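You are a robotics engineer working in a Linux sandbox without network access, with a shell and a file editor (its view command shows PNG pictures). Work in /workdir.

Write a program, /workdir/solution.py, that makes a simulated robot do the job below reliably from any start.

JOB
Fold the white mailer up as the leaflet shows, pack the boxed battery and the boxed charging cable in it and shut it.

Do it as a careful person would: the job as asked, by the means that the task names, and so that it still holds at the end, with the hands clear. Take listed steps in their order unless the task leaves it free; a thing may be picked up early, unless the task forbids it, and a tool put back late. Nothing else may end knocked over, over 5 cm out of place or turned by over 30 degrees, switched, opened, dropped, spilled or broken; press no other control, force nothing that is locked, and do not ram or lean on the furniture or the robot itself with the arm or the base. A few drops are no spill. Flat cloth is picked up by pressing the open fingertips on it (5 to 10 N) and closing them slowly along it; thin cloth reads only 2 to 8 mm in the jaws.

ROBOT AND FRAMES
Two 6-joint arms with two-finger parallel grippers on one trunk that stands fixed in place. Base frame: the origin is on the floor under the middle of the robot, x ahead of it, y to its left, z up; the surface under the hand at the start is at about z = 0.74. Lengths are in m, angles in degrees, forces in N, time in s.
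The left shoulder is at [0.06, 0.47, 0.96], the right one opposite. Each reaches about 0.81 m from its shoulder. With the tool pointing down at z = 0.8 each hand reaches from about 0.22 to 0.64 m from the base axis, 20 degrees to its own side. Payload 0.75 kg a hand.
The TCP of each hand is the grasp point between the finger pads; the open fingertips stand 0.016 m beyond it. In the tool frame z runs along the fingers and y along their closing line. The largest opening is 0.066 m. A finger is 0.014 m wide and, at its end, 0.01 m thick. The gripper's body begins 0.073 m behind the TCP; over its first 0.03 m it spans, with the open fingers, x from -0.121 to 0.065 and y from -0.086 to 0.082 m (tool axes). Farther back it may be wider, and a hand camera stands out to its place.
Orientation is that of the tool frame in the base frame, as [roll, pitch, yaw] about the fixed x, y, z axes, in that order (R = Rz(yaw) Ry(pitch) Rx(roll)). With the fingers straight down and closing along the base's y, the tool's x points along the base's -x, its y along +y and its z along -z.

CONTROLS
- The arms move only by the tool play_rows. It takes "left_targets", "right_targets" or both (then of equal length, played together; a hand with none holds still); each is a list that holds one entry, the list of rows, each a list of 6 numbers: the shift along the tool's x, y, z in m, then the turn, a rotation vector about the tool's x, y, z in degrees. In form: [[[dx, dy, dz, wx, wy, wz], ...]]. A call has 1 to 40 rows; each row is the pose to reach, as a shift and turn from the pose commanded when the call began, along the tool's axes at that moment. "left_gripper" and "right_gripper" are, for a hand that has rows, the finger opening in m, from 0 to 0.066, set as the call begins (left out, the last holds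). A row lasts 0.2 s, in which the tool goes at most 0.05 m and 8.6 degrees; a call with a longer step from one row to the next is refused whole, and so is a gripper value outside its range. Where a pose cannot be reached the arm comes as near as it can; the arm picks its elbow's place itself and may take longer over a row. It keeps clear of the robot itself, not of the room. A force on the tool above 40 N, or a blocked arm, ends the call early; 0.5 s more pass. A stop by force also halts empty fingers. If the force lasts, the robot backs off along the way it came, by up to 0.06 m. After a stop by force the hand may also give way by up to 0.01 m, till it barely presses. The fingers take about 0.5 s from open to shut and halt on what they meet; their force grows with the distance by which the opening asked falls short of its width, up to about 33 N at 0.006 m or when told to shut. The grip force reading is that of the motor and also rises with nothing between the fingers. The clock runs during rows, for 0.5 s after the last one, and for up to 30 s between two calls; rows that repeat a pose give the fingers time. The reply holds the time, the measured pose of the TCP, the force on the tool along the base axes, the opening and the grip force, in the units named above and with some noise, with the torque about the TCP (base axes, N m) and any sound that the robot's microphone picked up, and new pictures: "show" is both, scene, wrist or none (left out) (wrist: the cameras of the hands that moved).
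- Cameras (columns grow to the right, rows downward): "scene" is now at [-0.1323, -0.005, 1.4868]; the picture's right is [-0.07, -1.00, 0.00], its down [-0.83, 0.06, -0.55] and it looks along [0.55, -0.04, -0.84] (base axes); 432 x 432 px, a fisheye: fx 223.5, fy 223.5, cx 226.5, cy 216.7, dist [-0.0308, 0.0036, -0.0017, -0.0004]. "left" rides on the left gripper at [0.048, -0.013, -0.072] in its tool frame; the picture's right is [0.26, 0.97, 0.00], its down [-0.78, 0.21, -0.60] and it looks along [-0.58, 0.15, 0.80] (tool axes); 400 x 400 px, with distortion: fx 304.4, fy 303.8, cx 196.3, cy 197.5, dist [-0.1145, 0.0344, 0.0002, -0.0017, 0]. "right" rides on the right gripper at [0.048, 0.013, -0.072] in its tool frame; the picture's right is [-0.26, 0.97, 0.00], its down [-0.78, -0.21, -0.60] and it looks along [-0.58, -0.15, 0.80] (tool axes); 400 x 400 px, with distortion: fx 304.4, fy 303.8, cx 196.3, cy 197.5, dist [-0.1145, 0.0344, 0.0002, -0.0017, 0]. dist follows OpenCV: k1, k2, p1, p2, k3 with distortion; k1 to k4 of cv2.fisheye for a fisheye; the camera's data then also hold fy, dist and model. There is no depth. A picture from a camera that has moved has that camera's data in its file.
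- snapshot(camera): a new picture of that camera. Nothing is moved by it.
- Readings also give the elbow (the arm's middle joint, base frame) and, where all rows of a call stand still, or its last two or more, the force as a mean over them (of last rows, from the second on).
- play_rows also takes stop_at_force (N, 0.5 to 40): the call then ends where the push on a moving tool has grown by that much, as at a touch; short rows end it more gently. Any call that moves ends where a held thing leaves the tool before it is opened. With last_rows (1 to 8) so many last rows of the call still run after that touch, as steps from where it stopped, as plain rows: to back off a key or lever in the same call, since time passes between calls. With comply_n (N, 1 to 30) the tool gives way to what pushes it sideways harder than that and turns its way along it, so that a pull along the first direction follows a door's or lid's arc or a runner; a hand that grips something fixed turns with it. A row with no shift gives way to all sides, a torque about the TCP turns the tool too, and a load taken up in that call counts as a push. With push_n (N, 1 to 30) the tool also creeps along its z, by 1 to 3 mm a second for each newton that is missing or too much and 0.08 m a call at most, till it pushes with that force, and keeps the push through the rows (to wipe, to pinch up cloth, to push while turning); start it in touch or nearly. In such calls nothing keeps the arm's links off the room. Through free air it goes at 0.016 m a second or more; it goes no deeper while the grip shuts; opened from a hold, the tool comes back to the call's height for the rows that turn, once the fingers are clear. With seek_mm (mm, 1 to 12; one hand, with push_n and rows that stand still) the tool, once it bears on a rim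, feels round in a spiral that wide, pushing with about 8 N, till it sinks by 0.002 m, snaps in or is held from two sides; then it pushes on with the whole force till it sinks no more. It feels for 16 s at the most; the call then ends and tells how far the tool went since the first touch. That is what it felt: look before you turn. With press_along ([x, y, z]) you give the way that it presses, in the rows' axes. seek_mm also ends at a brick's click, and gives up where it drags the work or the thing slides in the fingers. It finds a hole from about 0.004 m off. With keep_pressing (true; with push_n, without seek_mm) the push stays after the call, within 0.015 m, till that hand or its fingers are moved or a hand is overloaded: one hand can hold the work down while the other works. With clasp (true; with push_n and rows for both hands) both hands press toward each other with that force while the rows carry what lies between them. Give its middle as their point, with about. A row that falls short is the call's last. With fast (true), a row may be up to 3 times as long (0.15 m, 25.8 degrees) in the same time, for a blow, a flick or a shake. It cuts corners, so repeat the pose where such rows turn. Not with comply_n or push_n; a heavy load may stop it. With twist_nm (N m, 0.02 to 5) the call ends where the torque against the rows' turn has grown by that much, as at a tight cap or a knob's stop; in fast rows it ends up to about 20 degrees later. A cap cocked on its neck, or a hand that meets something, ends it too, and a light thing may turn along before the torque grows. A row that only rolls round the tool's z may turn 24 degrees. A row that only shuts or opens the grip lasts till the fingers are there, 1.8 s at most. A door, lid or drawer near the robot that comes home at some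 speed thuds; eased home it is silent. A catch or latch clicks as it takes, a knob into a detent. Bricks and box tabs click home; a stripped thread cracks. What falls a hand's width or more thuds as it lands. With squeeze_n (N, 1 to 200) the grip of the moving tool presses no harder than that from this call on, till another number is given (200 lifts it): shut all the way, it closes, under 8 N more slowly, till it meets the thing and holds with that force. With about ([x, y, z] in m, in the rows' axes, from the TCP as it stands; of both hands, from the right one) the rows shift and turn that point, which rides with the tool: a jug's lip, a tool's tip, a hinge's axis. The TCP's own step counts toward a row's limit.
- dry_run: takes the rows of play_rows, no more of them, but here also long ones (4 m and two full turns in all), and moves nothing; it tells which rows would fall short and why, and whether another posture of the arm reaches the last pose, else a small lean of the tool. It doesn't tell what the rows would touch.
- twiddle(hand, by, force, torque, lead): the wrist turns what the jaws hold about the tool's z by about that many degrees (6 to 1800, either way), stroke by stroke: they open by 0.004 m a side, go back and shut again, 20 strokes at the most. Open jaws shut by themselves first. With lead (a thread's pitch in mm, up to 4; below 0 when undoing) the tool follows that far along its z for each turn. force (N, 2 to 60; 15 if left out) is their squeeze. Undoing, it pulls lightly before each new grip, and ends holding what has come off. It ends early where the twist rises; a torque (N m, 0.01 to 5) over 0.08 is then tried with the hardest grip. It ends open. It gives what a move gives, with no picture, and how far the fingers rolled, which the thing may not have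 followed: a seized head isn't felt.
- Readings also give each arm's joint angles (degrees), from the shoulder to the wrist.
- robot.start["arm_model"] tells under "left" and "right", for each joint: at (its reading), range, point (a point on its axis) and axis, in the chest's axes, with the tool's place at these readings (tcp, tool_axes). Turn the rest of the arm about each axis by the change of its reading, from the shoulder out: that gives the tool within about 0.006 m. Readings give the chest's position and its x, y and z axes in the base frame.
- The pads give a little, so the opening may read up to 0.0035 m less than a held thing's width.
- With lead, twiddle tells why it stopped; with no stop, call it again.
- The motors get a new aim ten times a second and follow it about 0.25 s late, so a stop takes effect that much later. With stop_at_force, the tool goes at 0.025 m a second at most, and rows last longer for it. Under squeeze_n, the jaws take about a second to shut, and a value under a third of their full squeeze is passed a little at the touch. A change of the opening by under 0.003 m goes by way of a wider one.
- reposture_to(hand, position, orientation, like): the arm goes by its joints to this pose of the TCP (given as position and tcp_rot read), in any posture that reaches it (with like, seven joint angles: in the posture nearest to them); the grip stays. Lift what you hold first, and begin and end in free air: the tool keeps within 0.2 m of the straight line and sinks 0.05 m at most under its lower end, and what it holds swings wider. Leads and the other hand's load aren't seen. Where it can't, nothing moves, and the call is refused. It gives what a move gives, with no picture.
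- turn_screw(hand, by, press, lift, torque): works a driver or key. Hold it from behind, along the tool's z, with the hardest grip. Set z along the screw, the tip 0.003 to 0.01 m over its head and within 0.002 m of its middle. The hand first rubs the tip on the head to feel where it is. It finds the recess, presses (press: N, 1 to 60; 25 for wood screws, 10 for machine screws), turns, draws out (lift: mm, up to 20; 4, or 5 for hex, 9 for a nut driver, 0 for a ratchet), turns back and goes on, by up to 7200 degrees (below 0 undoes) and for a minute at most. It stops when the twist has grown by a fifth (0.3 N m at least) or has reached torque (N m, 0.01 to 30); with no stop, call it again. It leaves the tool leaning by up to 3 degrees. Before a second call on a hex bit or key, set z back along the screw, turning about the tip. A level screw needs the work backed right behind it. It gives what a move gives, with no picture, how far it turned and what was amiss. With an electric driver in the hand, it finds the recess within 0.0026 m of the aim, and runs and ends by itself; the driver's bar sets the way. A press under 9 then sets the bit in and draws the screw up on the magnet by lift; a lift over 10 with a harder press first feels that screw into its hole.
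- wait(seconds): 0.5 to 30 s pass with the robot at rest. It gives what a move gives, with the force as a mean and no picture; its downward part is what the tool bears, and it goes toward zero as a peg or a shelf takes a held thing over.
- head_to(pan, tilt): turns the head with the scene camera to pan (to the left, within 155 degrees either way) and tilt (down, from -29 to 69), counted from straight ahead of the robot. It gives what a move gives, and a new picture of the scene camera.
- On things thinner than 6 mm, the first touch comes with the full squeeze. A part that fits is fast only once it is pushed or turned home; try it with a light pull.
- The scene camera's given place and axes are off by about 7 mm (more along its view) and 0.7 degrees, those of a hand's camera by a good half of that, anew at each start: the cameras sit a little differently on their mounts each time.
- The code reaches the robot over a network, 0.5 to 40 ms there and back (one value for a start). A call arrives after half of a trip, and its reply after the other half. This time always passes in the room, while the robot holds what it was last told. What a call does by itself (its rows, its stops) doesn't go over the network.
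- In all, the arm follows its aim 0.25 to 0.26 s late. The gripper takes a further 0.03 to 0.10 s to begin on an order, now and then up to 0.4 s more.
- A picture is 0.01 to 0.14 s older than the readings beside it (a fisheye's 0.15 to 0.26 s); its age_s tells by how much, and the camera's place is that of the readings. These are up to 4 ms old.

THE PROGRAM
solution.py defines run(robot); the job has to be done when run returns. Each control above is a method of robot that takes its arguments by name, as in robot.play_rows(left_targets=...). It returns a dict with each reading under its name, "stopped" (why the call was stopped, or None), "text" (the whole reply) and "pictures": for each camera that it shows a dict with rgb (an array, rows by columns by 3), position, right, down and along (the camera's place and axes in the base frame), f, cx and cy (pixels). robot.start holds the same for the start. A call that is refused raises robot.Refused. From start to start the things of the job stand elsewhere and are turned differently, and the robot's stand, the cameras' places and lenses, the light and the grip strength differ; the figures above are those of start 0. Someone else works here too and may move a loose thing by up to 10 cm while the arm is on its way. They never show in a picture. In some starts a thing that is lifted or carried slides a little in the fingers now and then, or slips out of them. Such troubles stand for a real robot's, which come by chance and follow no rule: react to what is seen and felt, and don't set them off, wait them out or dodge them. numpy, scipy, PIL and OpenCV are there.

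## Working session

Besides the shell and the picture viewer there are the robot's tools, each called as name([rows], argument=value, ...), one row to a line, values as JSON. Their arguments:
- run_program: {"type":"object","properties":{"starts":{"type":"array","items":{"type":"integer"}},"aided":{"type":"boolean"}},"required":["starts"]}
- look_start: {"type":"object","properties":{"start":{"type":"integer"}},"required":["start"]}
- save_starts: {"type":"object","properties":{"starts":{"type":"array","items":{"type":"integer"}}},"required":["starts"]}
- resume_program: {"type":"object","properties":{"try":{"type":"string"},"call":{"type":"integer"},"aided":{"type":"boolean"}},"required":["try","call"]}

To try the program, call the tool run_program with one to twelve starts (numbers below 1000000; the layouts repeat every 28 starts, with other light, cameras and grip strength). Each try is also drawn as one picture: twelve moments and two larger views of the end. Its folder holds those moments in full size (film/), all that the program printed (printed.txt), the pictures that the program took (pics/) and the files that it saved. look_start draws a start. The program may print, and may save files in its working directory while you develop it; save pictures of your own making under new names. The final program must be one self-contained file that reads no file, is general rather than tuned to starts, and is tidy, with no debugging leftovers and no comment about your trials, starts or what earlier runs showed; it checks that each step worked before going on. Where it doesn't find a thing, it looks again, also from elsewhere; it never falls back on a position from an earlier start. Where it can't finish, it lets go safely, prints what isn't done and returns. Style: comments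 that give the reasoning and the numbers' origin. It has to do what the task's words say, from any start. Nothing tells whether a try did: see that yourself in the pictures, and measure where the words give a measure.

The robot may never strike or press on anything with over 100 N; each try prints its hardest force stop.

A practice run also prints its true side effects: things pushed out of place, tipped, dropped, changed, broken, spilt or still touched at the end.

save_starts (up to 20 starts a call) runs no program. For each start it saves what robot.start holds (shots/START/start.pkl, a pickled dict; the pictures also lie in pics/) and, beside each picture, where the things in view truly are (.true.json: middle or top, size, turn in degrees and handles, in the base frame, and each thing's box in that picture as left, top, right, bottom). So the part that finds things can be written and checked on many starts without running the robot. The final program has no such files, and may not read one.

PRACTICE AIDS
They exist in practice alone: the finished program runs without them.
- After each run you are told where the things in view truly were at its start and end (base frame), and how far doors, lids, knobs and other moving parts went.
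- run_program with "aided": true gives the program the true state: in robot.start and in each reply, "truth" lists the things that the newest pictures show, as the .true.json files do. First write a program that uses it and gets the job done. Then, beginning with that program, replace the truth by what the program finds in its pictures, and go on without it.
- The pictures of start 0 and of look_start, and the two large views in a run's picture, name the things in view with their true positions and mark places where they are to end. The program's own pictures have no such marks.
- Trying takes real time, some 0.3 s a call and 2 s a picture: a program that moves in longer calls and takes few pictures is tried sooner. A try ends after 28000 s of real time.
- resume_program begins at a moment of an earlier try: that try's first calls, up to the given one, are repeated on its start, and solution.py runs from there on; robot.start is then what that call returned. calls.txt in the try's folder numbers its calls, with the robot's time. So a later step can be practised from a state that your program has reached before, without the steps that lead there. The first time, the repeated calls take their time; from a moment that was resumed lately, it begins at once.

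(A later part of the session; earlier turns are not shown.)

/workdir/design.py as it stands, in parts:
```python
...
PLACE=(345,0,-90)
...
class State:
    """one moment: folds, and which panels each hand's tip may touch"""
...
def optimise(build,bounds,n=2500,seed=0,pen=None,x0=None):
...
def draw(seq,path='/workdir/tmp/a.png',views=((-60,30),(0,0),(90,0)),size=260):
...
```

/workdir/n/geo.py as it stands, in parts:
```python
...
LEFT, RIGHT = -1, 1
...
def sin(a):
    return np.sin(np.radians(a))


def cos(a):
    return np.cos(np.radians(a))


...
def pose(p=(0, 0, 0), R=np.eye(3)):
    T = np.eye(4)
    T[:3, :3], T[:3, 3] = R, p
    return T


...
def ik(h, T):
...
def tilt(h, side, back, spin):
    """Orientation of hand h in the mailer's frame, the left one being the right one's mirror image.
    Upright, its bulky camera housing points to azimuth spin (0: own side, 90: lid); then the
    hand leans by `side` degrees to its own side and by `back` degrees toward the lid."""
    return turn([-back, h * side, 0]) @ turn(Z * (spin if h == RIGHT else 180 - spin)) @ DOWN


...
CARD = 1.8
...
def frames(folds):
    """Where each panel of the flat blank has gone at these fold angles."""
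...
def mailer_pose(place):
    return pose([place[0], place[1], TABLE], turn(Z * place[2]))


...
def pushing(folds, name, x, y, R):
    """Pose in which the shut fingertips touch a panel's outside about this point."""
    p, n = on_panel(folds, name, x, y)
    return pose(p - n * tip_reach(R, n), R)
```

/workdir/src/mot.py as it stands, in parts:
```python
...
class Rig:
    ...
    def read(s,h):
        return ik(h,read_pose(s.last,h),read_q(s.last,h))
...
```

```bash
cd /workdir; export OMP_NUM_THREADS=1 OPENBLAS_NUM_THREADS=1; python3 - <<'E'
import pickle
st=pickle.load(open('shots/2/start.pkl','rb')); m=st['arm_model']['left']
print([j['range'] for j in (m['joints'] if 'joints' in m else m) if isinstance(j,dict)])
E
cat >> design.py <<'E'
def hold(h,x,y,lean,az,w=66):
    return pose([h*x,y,CARD+7*abs(sin(lean))],tilt(h,lean*cos(az),lean*sin(az),az+180)),w
def lerp(t,ts,vs):
    vs=np.array(vs,float); return np.array([np.interp(t,ts,v) for v in vs.T])
E
cat > tmp/d3.py <<'E'
exec(open('design.py').read())
ang=(46,60,80,100,125,146)
S=[State({'back':a,'lid':-3,'front':86},{LEFT:['back']},{LEFT:['lid',('back ear',LEFT)]}) for a in ang]
def build(x):
    seq=[]
    for a,st in zip(ang,S):
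        p=lerp(a,(46,90,146),x[:9].reshape(3,3)); R=tilt(LEFT,*p)
        seq.append((st,{LEFT:(pushing(st.folds,'back',-x[9],53.6+x[10],R),0)}))
    return seq
x=optimise(build,[(20,85),(20,70),(90,270),(0,80),(0,60),(90,270),(0,60),(-20,40),(90,270),(60,78),(42,52)],n=1500,pen=lambda x:0.002*(abs(x[2]-x[5])+abs(x[5]-x[8])))
for st,h in build(x): print(ik(LEFT,mailer_pose(PLACE)@h[LEFT][0]),h[LEFT][0][:3,3])
draw(build(x))
E
cat > tmp/d4.py <<'E'
exec(open('design.py').read())
def pinch(folds,s,u,r,pitch,flip):
    T=frames(folds)[('back ear',s)]
    z=-np.array([s*cos(pitch),sin(pitch),0]); y=Z*flip
    return T@pose([s*(88.4+u),53.6+r,CARD/2],np.c_[np.cross(y,z),y,z])
ang=(0,25,50,75,100)
def build(x):
    seq=[]
    for a in ang:
        e=np.interp(a,(0,50,100),x[2:5]); f={'back':a,('back ear',LEFT):e,'front':86}
        seq.append((State(f,{LEFT:[('back ear',LEFT)]}),{LEFT:(pinch(f,LEFT,x[5],x[0],x[1],-1),2)}))
    return seq
x=optimise(build,[(20,42),(0,55),(35,60),(0,50),(-10,0),(15,25)],n=400)
for st,h in build(x): print(ik(LEFT,mailer_pose(PLACE)@h[LEFT][0]))
E
python3 tmp/d4.py & python3 tmp/d3.py; wait
```

```text
[]
best 0.11 [42, 32, 59, 46, -10, 23]
   lq@0=0.5 ltable@0=0.9 lfing*@3=0.9 lleaf@0=1.5
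[29.1 62.8 52.  39.9 85.5  9.3]
[ 31.9  42.8  85.1  42.4  53.4 -13. ]
[ 36.2  31.6 107.8  66.2  26.  -51.4]
[  30.3   35.2  115.7  104.2   41.1 -127.1]
[  27.2   38.5  110.1   90.1   50.1 -153.3]
best -0.81 [64, 34, 208, 58, 33, 209, 21, 25, 209, 78, 44]
   ltable@0=-0.5 lfing:('wing', -1)@0=-0.3 lq@0=0.3 lbody:('wing', -1)@1=0.4 ltip:('wing', -1)@3=0.9 lfing*@0=1.7
[  23.9   65.3   67.1   74.2   81.2 -131.8] [-78.   93.2  23.8]
[  24.4   62.2   70.2   72.9   80.  -131.4] [-78.   86.7  32.6]
[  25.5   58.    75.2   71.2   77.8 -131.4] [-78.   72.9  42.2]
[  27.9   52.5   79.8   65.    73.  -126.9] [-78.   55.6  45.9]
[  33.4   47.2   80.8   49.4   67.3 -112. ] [-78.   35.   41.6]
[ 38.8  46.6  78.   35.1  66.9 -97.7] [-78.   20.2  30. ]
```

View /workdir/tmp/a.png

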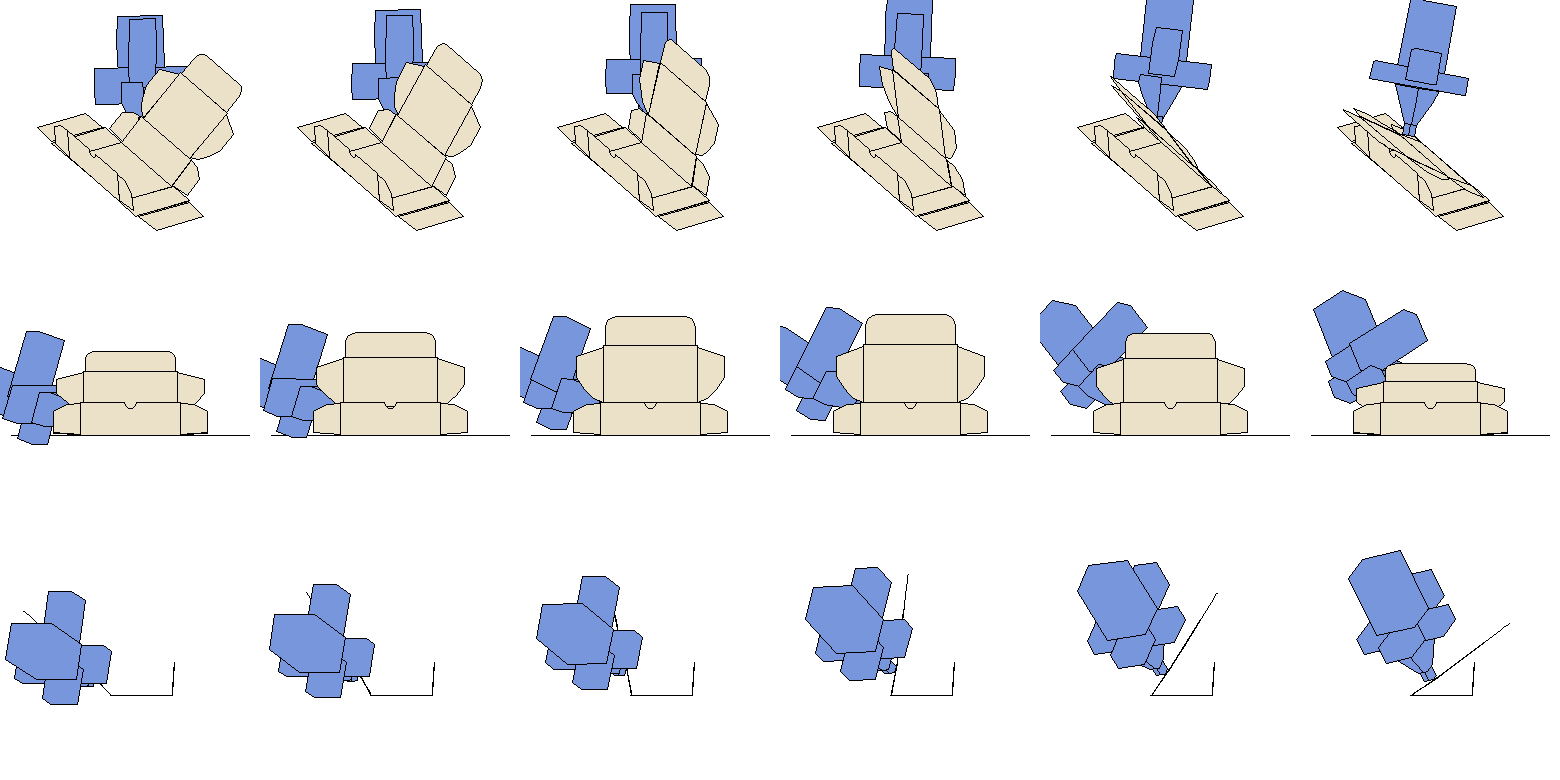

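```bash
cd /workdir; ls; ls n runs tmp; wc -l n/*.py design.py
```

```text
__pycache__
b.sh
design.py
last.sh
mont.py
n
pics
runs
shots
solution.py
src
start0
tmp
n:
dev.py
e1.py
eye.py
geo.py
job.py
rig.py

runs:
002_start1
003_start0
004_start0
004_start2
005_start2
006_start2
007_start2
008_start2
009_start2
010_start2
011_start2
012_start2
013_start2
014_start2
015_start2
016_start2
017_start2
018_start2
019_start2

tmp:
D.pkl
a.png
an2.py
an3.py
an4.py
an5.py
an6.py
an7.py
an8.py
b-1.png
b1.png
d1.py
d2.py
d3.py
d4.py
m0.png
m1.png
m2.png
m3.png
mean.pkl
t.py
   56 n/dev.py
   11 n/e1.py
  180 n/eye.py
  242 n/geo.py
   78 n/job.py
  141 n/rig.py
   77 design.py
  785 total
```

```bash
cd /workdir; cat n/geo.py n/rig.py
```

```text
import cv2
import numpy as np
from scipy.optimize import least_squares
from scipy.spatial import ConvexHull
from scipy.spatial.transform import Rotation

LEFT, RIGHT = -1, 1
HANDS = (LEFT, RIGHT)
NAME = {LEFT: 'left', RIGHT: 'right'}
TABLE = 740.0
X, Y, Z = np.eye(3)


def sin(a):
    return np.sin(np.radians(a))


def cos(a):
    return np.cos(np.radians(a))


def unit(v):
    return np.asarray(v, float) / np.linalg.norm(v)


def turn(vector):
    """Rotation matrix of a rotation vector in degrees."""
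    return cv2.Rodrigues(np.radians(np.asarray(vector, float)))[0]


def turn_of(R):
    return np.degrees(Rotation.from_matrix(R).as_rotvec())


def pose(p=(0, 0, 0), R=np.eye(3)):
    T = np.eye(4)
    T[:3, :3], T[:3, 3] = R, p
    return T


def inv(T):
    return pose(-T[:3, :3].T @ T[:3, 3], T[:3, :3].T)


def apply(T, P):
    return np.asarray(P, float) @ T[:3, :3].T + T[:3, 3]


def twist(x):
    return pose(x[:3], turn(x[3:]))


def between(A, B, t):
    return pose(A[:3, 3] + (B[:3, 3] - A[:3, 3]) * t, A[:3, :3] @ turn(turn_of(A[:3, :3].T @ B[:3, :3]) * t))


def gap(A, B):
    c = (np.trace(A[:3, :3].T @ B[:3, :3]) - 1) / 2
    return np.linalg.norm(A[:3, 3] - B[:3, 3]), np.degrees(np.arccos(np.clip(c, -1, 1)))


def shifted(T, d):
    return pose(T[:3, 3] + d, T[:3, :3])


def wrap(a, period=360):
    return (a + period / 2) % period - period / 2


# ---------------------------------------------------------------- arms
UPPER_ARM, FOREARM, HAND, TCP = np.array([60., 0, 300]), 300., 216., pose([0, 0, -16])
DOWN = np.diag([-1., 1, -1])


def shoulder(h):
    return np.array([60., -470 * h, 960])


def links(h, q):
    R = turn(Z * h * q[0]) @ turn(Y * q[1])
    elbow = shoulder(h) + R @ UPPER_ARM
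    R = R @ turn(Y * q[2])
    wrist = elbow + R[:, 2] * FOREARM
    R = R @ turn(Z * h * q[3]) @ turn(Y * q[4]) @ turn(Z * h * q[5])
    return elbow, wrist, pose(wrist + R[:, 2] * HAND, R)


def fk(h, q):
    return links(h, q)[2]


def ik(h, T):
    w = T[:3, 3] - T[:3, 2] * HAND - shoulder(h)
    upper, kink = np.linalg.norm(UPPER_ARM), np.arctan2(UPPER_ARM[0], UPPER_ARM[2])
    bend = np.arccos(np.clip((w @ w - upper ** 2 - FOREARM ** 2) / (2 * upper * FOREARM), -1, 1))
    waist = np.degrees(np.arctan2(w[1], w[0]))
    lift = np.degrees(np.arctan2(np.hypot(w[0], w[1]), w[2]) - kink
                      - np.arctan2(FOREARM * np.sin(bend), upper + FOREARM * np.cos(bend)))
    elbow = np.degrees(bend + kink)
    M = (turn(Z * waist) @ turn(Y * (lift + elbow))).T @ T[:3, :3]
    roll, pitch, spin = np.degrees([np.arctan2(M[1, 2], M[0, 2]), np.arccos(np.clip(M[2, 2], -1, 1)),
                                    np.arctan2(M[2, 1], -M[2, 0])])
    return np.array([h * waist, lift, elbow, h * roll, pitch, h * spin])


def joint_room(q):
    """Degrees left to the nearest joint limit, to the stretched elbow and to the straight wrist."""
    return min(68 - q[1], q[2] - 18, 165 - q[2], 165 - abs(q[3]), q[4] - 12, 123 - q[4], 172 - abs(q[5]))


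def tilt(h, side, back, spin):
    """Orientation of hand h in the mailer's frame, the left one being the right one's mirror image.
    Upright, its bulky camera housing points to azimuth spin (0: own side, 90: lid); then the
    hand leans by `side` degrees to its own side and by `back` degrees toward the lid."""
    return turn([-back, h * side, 0]) @ turn(Z * (spin if h == RIGHT else 180 - spin)) @ DOWN


class Solid:
    """A convex part of the gripper."""

    def __init__(self, corners):
        self.corners = np.array(corners, float)
        self.planes = np.unique(ConvexHull(self.corners).equations.round(6), axis=0)

    @classmethod
    def block(cls, xs, ys, depths):
        return cls([(x, y, -d) for x in xs for y in ys for d in depths])

    def distance(self, P):
        return (P @ self.planes[:, :3].T + self.planes[:, 3]).max(1)


def finger_solid(sections):
    return Solid([(s * half, y, -depth) for depth, half, thick in sections for s in (-1, 1) for y in (0, thick)])


FINGERTIP = Solid.block((-7, 7), (0, 10), (0, 20))
FINGER = finger_solid([(20, 12, 10), (64, 28, 29), (86, 28, 38)])
BODY = [Solid.block((-30, 30), (-84, 84), (88, 119)),
        Solid.block((-121, 0), (-23, 23), (97, 152)),
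        Solid.block((0, 65), (-27, 27), (77, 110)),
        Solid.block((-33, 33), (-40, 40), (119, 240))]


def hand_distance(T, opening, P):
    """Distances of the points P from the fingertips, the rest of the fingers and the body of a hand at T."""
    L = apply(inv(T), P)
    F = np.c_[L[:, 0], abs(L[:, 1]) - opening / 2, L[:, 2]]
    return FINGERTIP.distance(F), FINGER.distance(F), np.min([b.distance(L) for b in BODY], 0)


def solid_points(solid):
    c = solid.corners
    pairs = [(a, b) for i, a in enumerate(c) for b in c[:i]]
    return np.unique(np.round([a + (b - a) * t for a, b in pairs for t in (0, .25, .5, .75, 1)]), axis=0)


FINGER_POINTS = np.r_[FINGERTIP.corners, solid_points(FINGER)[::3], FINGER.corners]
BODY_POINTS = np.concatenate([solid_points(b) for b in BODY])


def hand_points(T, opening):
    F = FINGER_POINTS + Y * opening / 2
    return apply(T, np.r_[F, F * [1, -1, 1]]), apply(T, BODY_POINTS)


# ---------------------------------------------------------------- mailer
CARD = 1.8


def mirrored(half):
    return half + [(-x, y) for x, y in half[::-1]]


def make_panels():
    """name: (parent, point on the hinge, direction away from the hinge, outline in the flat blank)"""
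    panels = {
        'floor': (None, (0, 0), (0, 1), mirrored([(90.7, -53.6), (90.7, 53.6)])),
        'front': ('floor', (0, -53.6), (0, -1),
                  mirrored([(4, -101.4), (9.5, -106), (11, -111.6), (88.4, -111.6), (88.4, -53.6)])),
        'back': ('floor', (0, 53.6), (0, 1), mirrored([(88.4, 53.6), (88.4, 111.6)])),
        'lid': ('back', (0, 111.6), (0, 1), mirrored([(82.3, 111.6), (82.3, 215.5)])),
        'tuck': ('lid', (0, 215.5), (0, 1),
                 mirrored([(79.3, 215.5), (79.3, 248.5), (77.8, 256), (73.5, 262.7), (67, 267), (59.3, 268.5)]))}
    ear = [(88.4, 55.6), (137, 58.5), (137, 94.8), (112.5, 108.8), (88.4, 110.3)]
    for s in HANDS:
        for name, parent, x0, outline in (
                ('front ear', 'front', 88.4, [(x, -y) for x, y in ear]),
                ('back ear', 'back', 88.4, ear),
                ('wing', 'lid', 82.3, [(82.3, 113), (100, 119.5), (108, 126), (117, 136.5), (131.3, 158),
                                       (131.3, 195), (82.3, 212.5)]),
                ('outer', 'floor', 90.7, [(90.7, -54.8), (148.8, -54.8), (148.8, 54.8), (90.7, 54.8)]),
                ('top', ('outer', s), 148.8, [(148.8, -51.8), (153.6, -51.8), (153.6, 51.8), (148.8, 51.8)]),
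                ('inner', ('top', s), 153.6, [(153.6, -51.8), (210, -48.8), (210, 48.8), (153.6, 51.8)])):
            panels[name, s] = (parent, (s * x0, 0), (s, 0), [(s * x, y) for x, y in outline])
    return {name: (parent, np.r_[at, CARD / 2], np.r_[away, 0.], np.array([(x, y, CARD / 2) for x, y in outline]))
            for name, (parent, at, away, outline) in panels.items()}


def spread(outline, step):
    """Points along an outline and on a grid inside it."""
    rim = [a + (b - a) * t for a, b in zip(outline, np.roll(outline, -1, 0))
           for t in np.linspace(0, 1, int(np.linalg.norm(b - a) / step * 1.5) + 1, endpoint=False)]
    low, high = outline.min(0), outline.max(0)
    grid = [(x, y, low[2]) for x in np.arange(low[0] + step, high[0], step) for y in np.arange(low[1] + step, high[1], step)
            if cv2.pointPolygonTest(outline[:, :2].astype(np.float32), (x, y), False) > 0]
    return np.array(rim + grid)


PANELS = make_panels()
PANEL_POINTS = {name: spread(panel[3], 11) for name, panel in PANELS.items()}


def frames(folds):
    """Where each panel of the flat blank has gone at these fold angles."""
    out = {}
    for name, (parent, at, away, _) in PANELS.items():
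        R = turn(np.cross(away, Z) * folds.get(name, 0))
        out[name] = out[parent] @ pose(at - R @ at, R) if parent else np.eye(4)
    return out


def mailer_pose(place):
    return pose([place[0], place[1], TABLE], turn(Z * place[2]))


def on_panel(folds, name, x, y):
    """A point of a panel's outside, given in the flat blank, and the panel's inward normal."""
    T = frames(folds)[name]
    return apply(T, [x, y, 0]), T[:3, 2]


def tip_reach(R, direction, opening=0):
    """How far the fingertips stand out from their middle in a direction."""
    d = R.T @ direction
    return 7 * abs(d[0]) + (10 + opening / 2) * abs(d[1])


def pushing(folds, name, x, y, R):
    """Pose in which the shut fingertips touch a panel's outside about this point."""
    p, n = on_panel(folds, name, x, y)
    return pose(p - n * tip_reach(R, n), R)


# ---------------------------------------------------------------- motion
class Failed(Exception):
    """A step did not work out."""


STIFFNESS = np.radians([80, 130, 220, 20, 50, 10]) * 1000
PARK = {h: pose([300, -400 * h, 985], DOWN) for h in HANDS}
WIDEST = 66


def droop(q):
    s = sin(q[1] + 11.3)
    return np.array([0, .72 + 1.1 * s, .38, 0, 0, 0]), np.array([.19, .8 + .55 * s, .47, .27, .24, .25])


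def jacobian(h, q):
    tip = fk(h, q)[:3, 3]
    return np.array([fk(h, q + 0.01 * e)[:3, 3] - tip for e in np.eye(6)]).T / np.radians(0.01)


class Arm:
    def __init__(self, h):
        self.h = h
        self.zero, self.mount = np.zeros(6), np.zeros(6)
        self.opening = WIDEST

    def adopt(self, command, q):
        self.command, self.q, self.pulled, self.force = command, q, q, np.zeros(3)
        sag, friction = droop(q)
        self.lag = np.clip((ik(self.h, command) + sag - q) / friction, -1, 1)

    def aim(self):
        return fk(self.h, self.q + self.zero)

    def joints(self, T):
        q = ik(self.h, T) - self.zero
        if joint_room(q) < 0:
            raise Failed(f'the {NAME[self.h]} hand cannot reach a pose {q.round()}')
        return q

    def command_for(self, q, force):
        pulled = q + (jacobian(self.h, q).T @ force / STIFFNESS if force.any() else 0)
        self.lag = np.clip(self.lag + (pulled - self.pulled) / 0.1, -1, 1)
        self.q, self.pulled, self.force = q, pulled, force
        sag, friction = droop(q)
        return fk(self.h, pulled - sag + friction * self.lag)


class Rig:
    def __init__(self, robot):
        self.robot, self.last = robot, robot.start
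        self.arm = {h: Arm(h) for h in HANDS}
        self.heard = ''

    def call(self, name, **args):
        reply = getattr(self.robot, name)(**args)
        note_call(self, name, reply)
        if 'left_position' in reply:
            self.last = reply
        self.heard += reply['text']
        return reply

    def read_pose(self, h):
        R = Rotation.from_euler('xyz', self.last[NAME[h] + '_tcp_rot'], degrees=True).as_matrix()
        return pose(np.array(self.last[NAME[h] + '_position']) * 1000, R) @ inv(TCP)

    def read_joints(self, h):
        return ik(h, self.read_pose(h))

    def tip(self, h):
        return fk(h, self.read_joints(h) + self.arm[h].zero)

    def width(self, h):
        return self.last[NAME[h] + '_gripper_width'] * 1000

    def reposture(self, h, T):
        tcp = T @ TCP
        self.call('reposture_to', hand=NAME[h], position=(tcp[:3, 3] / 1000).tolist(),
                  orientation=Rotation.from_matrix(tcp[:3, :3]).as_euler('xyz', degrees=True).tolist())
        self.arm[h].adopt(T, self.read_joints(h))

    def play(self, paths, rest=1, grip=None, **options):
        """paths: for each hand a list of (joints, force), one entry per row."""
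        count = max(map(len, paths.values())) + rest
        for first in range(0, count, 40):
            args = dict(options)
            for h, path in paths.items():
                arm = self.arm[h]
                origin, rows = inv(arm.command @ TCP), []
                for i in range(first, min(count, first + 40)):
                    T = arm.command_for(*path[min(i, len(path) - 1)])
                    shift, angle = gap(arm.command @ TCP, T @ TCP)
                    arm.command = between(arm.command, T, 1 / max(1, shift / 46, angle / 8.3))
                    step = origin @ arm.command @ TCP
                    rows.append(np.r_[step[:3, 3] / 1000, turn_of(step[:3, :3])].tolist())
                args[NAME[h] + '_targets'] = [rows]
                if grip and h in grip and first == 0:
                    arm.opening = grip[h]
                    args[NAME[h] + '_gripper'] = grip[h] / 1000
            reply = self.call('play_rows', **args)
            for h in paths:
                if reply['stopped'] or f'{NAME[h]} hand out of reach' in reply['text']:
                    self.arm[h].adopt(self.read_pose(h), self.read_joints(h))
            if reply['stopped']:
                raise Failed(reply['stopped'])
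        return reply

    def move(self, targets, step=12, push=None, **options):
        """Straight lines through the poses given for each hand, `step` mm a row."""
        targets = {h: [T] if np.ndim(T) == 2 else T for h, T in targets.items()}
        at = {h: self.arm[h].aim() for h in targets}
        force = {h: np.array((push or {}).get(h, self.arm[h].force), float) for h in targets}
        paths = {h: [] for h in targets}
        for k in range(max(map(len, targets.values()))):
            to = {h: poses[min(k, len(poses) - 1)] for h, poses in targets.items()}
            shift, angle = np.max([gap(at[h], to[h]) for h in targets], 0)
            rows = int(np.ceil(max(shift / step, angle / 5.5, 0.5) - 0.01))
            for h in targets:
                paths[h] += [(self.arm[h].joints(between(at[h], to[h], (i + 1) / rows)), force[h]) for i in range(rows)]
            at = to
        return self.play(paths, **options)

    def swing(self, routes, **options):
        """Through the joint positions given for each hand, evenly in the joints."""
        paths = {}
        for h, route in routes.items():
            paths[h] = []
            for a, b in zip([self.arm[h].q] + route, route):
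                poses = [fk(h, q) for q in np.linspace(a, b, 11)]
                shift, angle = 10 * np.max([gap(A, B) for A, B in zip(poses, poses[1:])], 0)
                rows = int(max(shift / 35, angle / 7)) + 1
                paths[h] += [(a + (b - a) * min(1, (i + 1) / (rows + 0.3)), np.zeros(3)) for i in range(rows + 1)]
        return self.play(paths, **options)

    def grip(self, openings, rest=4, **options):
        return self.play({h: [(self.arm[h].q, self.arm[h].force)] for h in openings}, rest, openings, **options)

    def wait(self, seconds):
        return self.call('wait', seconds=seconds)
```

```bash
cd /workdir; cat n/eye.py n/job.py n/dev.py; cat b.sh last.sh
```

```text
# ---------------------------------------------------------------- cameras
def camera_in_hand(h):
    return TCP @ pose([48, 13 * h, -72], turn(Z * (90 + 14.8 * h)) @ turn(X * -36.55))


def hand_camera(h, q, zero, mount):
    return fk(h, q + zero) @ camera_in_hand(h) @ twist(mount)


def looking(h, eye, at, spin):
    """Pose of the hand that puts its camera at eye, with the point `at` in the picture's free upper part."""
    along = unit(np.array(at) - eye)
    right = unit(np.cross(along, [0.01, 0.02, 1]))
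    R = np.c_[right, np.cross(along, right), along] @ turn(Z * spin) @ turn(X * -7)
    return pose(eye, R) @ inv(camera_in_hand(h))


class View:
    """A picture and the pose of the camera that took it."""

    def __init__(self, picture, camera=None):
        self.rgb = picture['rgb'].astype(np.float32)
        self.K = np.array([[picture['f'], 0, picture['cx']], [0, picture['fy'], picture['cy']], [0, 0, 1]])
        self.dist, self.fisheye = np.array(picture['dist'], float), picture['model'] == 'fisheye'
        if camera is None:
            u, _, v = np.linalg.svd(np.c_[picture['right'], picture['down'], picture['along']])
            camera = pose(np.array(picture['position']) * 1000, u @ v)
        self.camera = camera

    def project(self, P, camera=None):
        x, y, z = np.moveaxis(apply(inv(self.camera if camera is None else camera), P), -1, 0)
        k = self.dist
        if self.fisheye:
            r = np.hypot(x, y) + 1e-9
            t = np.arctan2(r, z)
            scale = t * np.polyval(np.r_[k[3::-1], 1], t * t) / r
            u, v = x * scale, y * scale
        else:
            a, b = x / np.maximum(z, 0.1), y / np.maximum(z, 0.1)
            r2 = np.minimum(a * a + b * b, 2)
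            scale = np.polyval([k[4], k[1], k[0], 1], r2)
            u = a * scale + 2 * k[2] * a * b + k[3] * (r2 + 2 * a * a)
            v = b * scale + 2 * k[3] * a * b + k[2] * (r2 + 2 * b * b)
        return np.stack([u, v], -1) * np.diag(self.K)[:2] + self.K[:2, 2]

    def from_above(self, xs, ys, z):
        gx, gy = np.meshgrid(xs, ys, indexing='ij')
        return sample(self.rgb, self.project(np.stack([gx, gy, np.full(gx.shape, z)], -1)))


def sample(image, uv):
    uv = np.asarray(uv, np.float32)
    grid = uv if uv.ndim == 3 else uv[None]
    return cv2.remap(image, grid[..., 0], grid[..., 1], cv2.INTER_LINEAR).reshape(uv.shape[:-1] + image.shape[2:])


HALF = np.array([(11, -111.6), (88.4, -111.6), (88.4, -110.3), (112.5, -108.8), (137, -94.8), (137, -58.5), (137, -54.8),
                 (148.8, -54.8), (149, -51.8), (210, -48.8), (210, -38), (211.5, -38), (211.5, -19), (210, -19), (210, 19),
                 (211.5, 19), (211.5, 38), (210, 38), (210, 48.8), (149, 51.8), (148.8, 54.8), (137, 54.8), (137, 58.5),
                 (137, 94.8), (112.5, 108.8), (97, 109.8), (100, 119.5), (108, 126), (117, 136.5), (131.3, 158),
                 (131.3, 195), (82.3, 212.5), (79.3, 216), (79.3, 248), (73.5, 262.7), (70, 265), (60, 268.5), (0, 268.5)])


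def blank_rim():
    points, normals = [], []
    for a, b in zip(HALF, HALF[1:]):
        length = np.linalg.norm(b - a)
        d = (b - a) / length
        if length >= 12 and a[1] != 248:
            for t in np.arange(3, length - 2, 5):
                for s in HANDS:
                    points.append([*(a + d * t) * [s, 1], CARD / 2])
                    normals.append([s * d[1], -d[0], 0])
    return np.array(points), np.array(normals)


def find_blank(view):
    cell, n = 4, 72
    xs, ys = np.arange(0, 850, cell), np.arange(-550, 550, cell)
    image = view.from_above(xs, ys, TABLE) + 1
    blueness = image[..., 2] / image[..., 0]
    middle = np.outer((xs > 250) & (xs < 550), abs(ys) < 350)
    lit = image[..., 0] > 0.55 * np.percentile(image[middle][:, 0], 70)
    wood, white = np.percentile(blueness[middle & lit], [25, 85])
    score = np.clip((blueness - (wood + white) / 2) / (white - wood) * 3, -1, 1) * lit * (blueness < white + 0.2)
    best = (-1, None)
    for yaw in range(-180, 180, 3):
        R = turn(Z * yaw)[:2, :2]
        outline = (np.r_[HALF, HALF[::-1] * [-1, 1]] - [0, 60]) @ R.T
        shape = np.zeros((2 * n + 1, 2 * n + 1), np.uint8)
        cv2.fillPoly(shape, [np.round((outline[:, ::-1] / cell + n) * 16).astype(np.int32)], 1, shift=4)
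        around, rim = cv2.dilate(shape, np.ones((11, 11))) - shape, shape - cv2.erode(shape, np.ones((11, 11)))
        kernel = (rim / rim.sum() + 0.5 * shape / shape.sum() - 1.5 * around / around.sum()) / 3
        match = cv2.filter2D(score.astype(np.float32), -1, kernel, borderType=cv2.BORDER_CONSTANT)
        i, j = np.unravel_index(match.argmax(), match.shape)
        if match[i, j] > best[0]:
            best = (match[i, j], np.r_[[xs[i], ys[j]] - R @ [0, 60], yaw])
    return best


def find_edges(view, camera, P, N, reach):
    blue = cv2.GaussianBlur(view.rgb[..., 2], (0, 0), 0.8)
    uv = view.project(P, camera)
    along, out = view.project(P + np.cross(Z, N) * 2, camera) - uv, view.project(P + N * 2, camera) - uv
    normal = np.c_[along[:, 1], -along[:, 0]]
    normal *= (np.sign((normal * out).sum(1)) / (np.linalg.norm(normal, axis=1) + 1e-9))[:, None]
    s = np.arange(-reach - 1, reach + 1.1, 0.5)
    values = sample(blue, uv[:, None] + normal[:, None] * s[:, None])
    drop, s = values[:, :-4] - values[:, 4:], s[2:-2]
    i, k = np.arange(len(P)), np.clip(drop.argmax(1), 1, len(s) - 2)
    a, b, c = drop[i, k - 1], drop[i, k], drop[i, k + 1]
    edge = uv + normal * (s[k] + 0.25 * np.clip((a - c) / np.minimum(a - 2 * b + c, -1e-6), -2, 2))[:, None]
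    card, wood = sample(view.rgb, edge - normal * 3) + 1, sample(view.rgb, edge + normal * 3) + 1
    ok = ((b > 8) & (wood[:, 0] > 0.55 * card[:, 0]) & (card[:, 2] / card[:, 0] > 0.72)
          & (wood[:, 2] / wood[:, 0] < 0.85 * card[:, 2] / card[:, 0])
          & (edge > 4).all(1) & (edge < len(blue) - 5).all(1) & (apply(inv(camera), P)[:, 2] > 30))
    return P[ok], edge[ok], normal[ok]


def edge_errors(view, camera, P, edge, normal):
    return ((view.project(P, camera) - edge) * normal).sum(1)


def match_blank(view, place, reaches=(30, 20, 10, 5, 3)):
    start, x = inv(mailer_pose(place)) @ view.camera, np.zeros(6)
    for reach in reaches:
        found = find_edges(view, start @ twist(x), *BLANK_RIM, reach)

        def errors(x):
            return np.r_[edge_errors(view, start @ twist(x), *found), x / [10, 10, 10, 3, 3, 3] * reach / 10]
        x = least_squares(errors, x, loss='soft_l1' if reach > 10 else 'cauchy', f_scale=reach / 6,
                          x_scale=[10, 10, 10, 1, 1, 1]).x
    return found if len(found[0]) > 50 and np.median(abs(errors(x))) < 0.5 else None


BLANK_RIM = blank_rim()


def survey_postures(h, place, count=6):
    rng, options = np.random.default_rng(3), []
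    for _ in range(20000):
        at = apply(mailer_pose(place), [rng.uniform(-30, 100) * h, rng.uniform(-20, 120), 0])
        eye = at + rng.uniform([-150, -170, 200], [150, 170, 330])
        T = looking(h, eye, at, rng.uniform(0, 360))
        q = ik(h, T)
        if joint_room(q) > 6 and T[2, 3] > 850 and T[2, 2] < -0.55 and 250 < T[0, 3] < 500 and abs(q[3]) < 60 and eye[0] > 220:
            options.append(q)
        if len(options) == 60:
            break
    options, chosen = np.array(options), options[:1]
    while len(chosen) < count:
        apart = np.min([np.linalg.norm((options - q) * [3, 2, 2, 2, 2, 1], axis=1) for q in chosen], 0)
        chosen.append(options[apart.argmax()])
    return sorted(chosen, key=lambda q: q[5])


def calibrate(rig, place):
    shots = []
    for h in HANDS:
        for q in survey_postures(h, place):
            picture = rig.swing({h: [q]}, show='wrist')['pictures'][NAME[h]]
            q = rig.read_joints(h)
            view = View(picture, hand_camera(h, q, np.zeros(6), np.zeros(6)))
            found = match_blank(view, place)
            if found:
                shots.append((h, q, view, found))
        rig.swing({h: [ik(h, PARK[h])]})
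    spread = np.tile([1.5] * 6 + [3, 3, 5, 0.4, 0.4, 0.4], 2)

    def errors(x):
        to_mailer, arms = inv(mailer_pose(place + x[24:])), dict(zip(HANDS, x[:24].reshape(2, 2, 6)))
        return np.concatenate([x[:24] / spread * 1.5] + [edge_errors(view, to_mailer @ hand_camera(h, q, *arms[h]), *found)
                                                         for h, q, view, found in shots])
    fit = least_squares(errors, np.zeros(27), loss='soft_l1', f_scale=0.7)
    for h, (zero, mount) in zip(HANDS, fit.x[:24].reshape(2, 2, 6)):
        rig.arm[h].zero, rig.arm[h].mount = zero, mount
    say('calibrated', len(shots), np.median(abs(fit.fun)).round(2), place + fit.x[24:])
    return place + fit.x[24:]


# ---------------------------------------------------------------- the job
class Job:
    def __init__(self, robot):
        self.rig = Rig(robot)
        self.folds = {}

    def world(self, T):
        return mailer_pose(self.place) @ np.array(T)

    def where(self, h):
        return inv(mailer_pose(self.place)) @ self.rig.tip(h)

    def aim(self, h):
        return inv(mailer_pose(self.place)) @ self.rig.arm[h].aim()

    def move(self, targets, **options):
        return self.rig.move({h: self.world(T) for h, T in targets.items()}, **options)

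    def clearance(self, h, q, opening, cloud):
        T = fk(h, q + self.rig.arm[h].zero)
        fingers, body = hand_points(T, opening)
        P = np.r_[fingers, body]
        other = np.concatenate(hand_points(self.rig.arm[-h].aim(), self.rig.arm[-h].opening))
        return min(np.min(hand_distance(T, opening, cloud)), np.min(hand_distance(T, opening, other)) - 3,
                   fingers[:, 2].min() - TABLE, body[:, 2].min() - TABLE - 10,
                   np.maximum(P[:, 0] - 172, P[:, 2] - 826).min() + 8,
                   (630 + 0.3 * np.clip(P[:, 2] - TABLE, 0, None) - P[:, 0]).min(), 10 * joint_room(q) + 20)

    def travel(self, h, T, opening=None, **options):
        """Through free air to a pose in the base frame."""
        arm, F = self.rig.arm[h], frames(self.folds)
        opening = arm.opening if opening is None else opening
        cloud = np.concatenate([apply(mailer_pose(self.place) @ F[name], P) for name, P in PANEL_POINTS.items()])
        start, goal, wide = arm.q, arm.joints(T), max(opening, arm.opening)
        ends = [self.clearance(h, start, arm.opening, cloud), self.clearance(h, goal, opening, cloud)]

        def free(a, b):
            for q in np.linspace(a, b, int(abs(b - a).max() / 3) + 3)[1:]:
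                tip = fk(h, q)
                need = min(25, *(room - 3 + 0.15 * gap(tip, fk(h, end))[0] for room, end in zip(ends, (start, goal))))
                if self.clearance(h, q, wide, cloud) < need:
                    return False
            return True

        def backed(T):
            poses = [shifted(T, d * way) for d in (40, 90, 150) for way in (-T[:3, 2], Z, unit(Z - h * Y), -h * Y)]
            return [q for q in (ik(h, P) - arm.zero for P in poses) if joint_room(q) > 0]
        if free(start, goal):
            return self.rig.swing({h: [goal]}, grip={h: opening}, **options)
        outs = [[]] + [[q] for q in backed(arm.aim()) if free(start, q)]
        ins = [[]] + [[q] for q in backed(T) if free(q, goal)]
        routes = [a + middle + b for middle in ([], [ik(h, PARK[h])]) for a in outs for b in ins]
        for route in sorted(routes[1:], key=lambda r: np.abs(np.diff([start] + r + [goal], axis=0)).max(1).sum() + 5 * len(r)):
            if all(free(a, b) for a, b in zip([start] + route, route + [goal])):
                return self.rig.swing({h: route + [goal]}, grip={h: opening}, **options)
        raise Failed(f'no free way for the {NAME[h]} hand {ends}')

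    def approach(self, h, T, opening, way=Z * 25):
        self.travel(h, self.world(shifted(T, way)), opening)

    def hold(self, h, x, y, lean=0, toward=0, opening=WIDEST, force=14):
        T = pose([h * x, y, CARD + 7 * abs(sin(lean))], tilt(h, lean * cos(toward), lean * sin(toward), toward + 180))
        self.approach(h, T, opening)
        self.move({h: shifted(T, Z * 6)}, rest=0)
        self.move({h: T}, step=3, push={h: -force * Z})

    def let_go(self, h, way=Z * 25):
        self.rig.move({h: self.rig.arm[h].aim()}, push={h: 0 * Z}, rest=0)
        self.move({h: shifted(self.aim(h), way)})

    def set_up(self):
        for h in HANDS:
            self.rig.reposture(h, PARK[h])
        view = View(self.rig.call('head_to', pan=0, tilt=56)['pictures']['scene'])
        score, self.place = find_blank(view)
        self.place = calibrate(self.rig, self.place)
import pickle,traceback
LOG=[]; TRUTH={}
def say(*a):
    np.set_printoptions(precision=1,suppress=True,linewidth=200)
    open('out.txt','a').write(' '.join(str(x) for x in a)+'\n')
def note_call(rig,name,r):
    rig.n=getattr(rig,'n',0)+1
    LOG.append(dict(n=rig.n,name=name,r=r,arm={h:dict(a.__dict__) for h,a in rig.arm.items()}))
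    extra=[l[:170] for l in r['text'].split('\n') if l.strip() and not l.startswith(('left_','right_','time','chest','head','taken','stops so far')) and 'joints allow' not in l]
    if extra: say('call',rig.n,extra)
def flat(o):
    if type(o).__name__ in CLS: return ('@obj',type(o).__name__,flat(o.__dict__))
    if isinstance(o,dict): return {k:flat(v) for k,v in o.items()}
    if isinstance(o,list): return [flat(v) for v in o]
    return o
CLS=('Job','Rig','Arm','View','Item')
def unflat(o):
    if isinstance(o,tuple) and len(o)==3 and isinstance(o[0],str) and o[0]=='@obj':
        x=object.__new__(globals()[o[1]]); x.__dict__.update(unflat(o[2])); return x
    if isinstance(o,dict): return {k:unflat(v) for k,v in o.items()}
    if isinstance(o,list): return [unflat(v) for v in o]
    return o
def ckpt(job,name):
    rb=job.rig.robot; job.rig.robot=None; job.rig.heard=job.rig.heard[-3000:]
    pickle.dump(flat(job),open(f'ck_{name}.pkl','wb')); job.rig.robot=rb; say('CKPT',name,'call',job.rig.n,'t',job.rig.last['time_s'])
def restore(robot,path):
    job=unflat(pickle.load(open('/workdir/runs/'+path,'rb'))); job.rig.robot=robot; return job
TN={'front wall':'front','back wall':'back','lid':'lid','tuck flap':'tuck','white mailer':'floor'}
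for _s in HANDS:
    for _a,_b in (('front ear','front ear'),('back ear','back ear'),('lid wing','wing'),('outer wall','outer'),('wall top','top'),('inner wall','inner')): TN[NAME[_s]+' '+_a]=(_b,_s)
def short(n): return n if isinstance(n,str) else NAME[n[1]][0].upper()+''.join(w[0] for w in n[0].split())
def fmt(folds): return ' '.join(f'{short(n)}={a:.0f}' for n,a in folds.items() if abs(a)>0.9)
def parse_truth(things):
    t={TN.get(x['name'].replace('white mailer ',''),x['name']):x for x in things}
    return t
def truth(job,tag='',cams=('scene',),adopt=True):
    """aided: print the true state and take it over"""
    t={}
    for c in cams: t.update(parse_truth(job.rig.call('snapshot',camera=c).get('truth',[])))
    if not t: return t
    TRUTH.update(t); folds={n:t[n]['now'] for n in PANELS if n in t and 'now' in t[n]}
    allf={**job.folds,**folds}; F=frames(allf)
    known=[n for n in folds if n in ('front','back','lid','tuck') and (PANELS[n][0]=='floor' or PANELS[n][0] in folds) or n[0]=='outer']
    A=np.array([apply(F[n],PANELS[n][1]) for n in known]+([[0,0,0]] if 'floor' in t else []))
    Bw=np.array([t[n]['pivot'] for n in known]+([t['floor']['centre']] if 'floor' in t else []))*1000
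    if len(A)<2: say('  T',job.rig.n,tag,'?',fmt(folds)); return t
    f=lambda x:np.r_[(apply(mailer_pose(x),A)-Bw)[:,:2].ravel(),(x[2]-t['floor']['yaw'])*2 if 'floor' in t else 0]
    p=least_squares(f,job.place).x
    if not hasattr(job,'bias'): job.bias=job.place-p; job.bias[2]=0
    say('  T',job.rig.n,tag,'place',p+job.bias,'err',job.place-p-job.bias,'tilt',t.get('floor',{}).get('tilt'),fmt(folds))
    if adopt: job.place=p+job.bias; job.folds=allf
    return t
def run(robot):
    try: main(robot)
    except Exception as e: say(traceback.format_exc()[-900:])
    finally: pickle.dump(LOG,open('log.pkl','wb'))
#!/bin/bash
cd /workdir; cat n/geo.py n/rig.py n/eye.py n/job.py n/dev.py "$@" > solution.py; python3 -m py_compile solution.py
#!/bin/bash
cd /workdir; d=$(ls -d runs/* | tail -1); echo $d; tail -${2:-80} $d/out.txt | cut -c1-260; tail -8 $d/printed.txt | cut -c1-300
n=$(ls $d/pics/*.png 2>/dev/null| grep -v "/000_" | grep -E "${1:-left|right}" | wc -l)
[ $n -gt 0 ] && python3 mont.py ${3:-5} ${4:-320} $(ls $d/pics/*.png | grep -v "/000_" | grep -E "${1:-left|right}" | tail -${5:-15})
```

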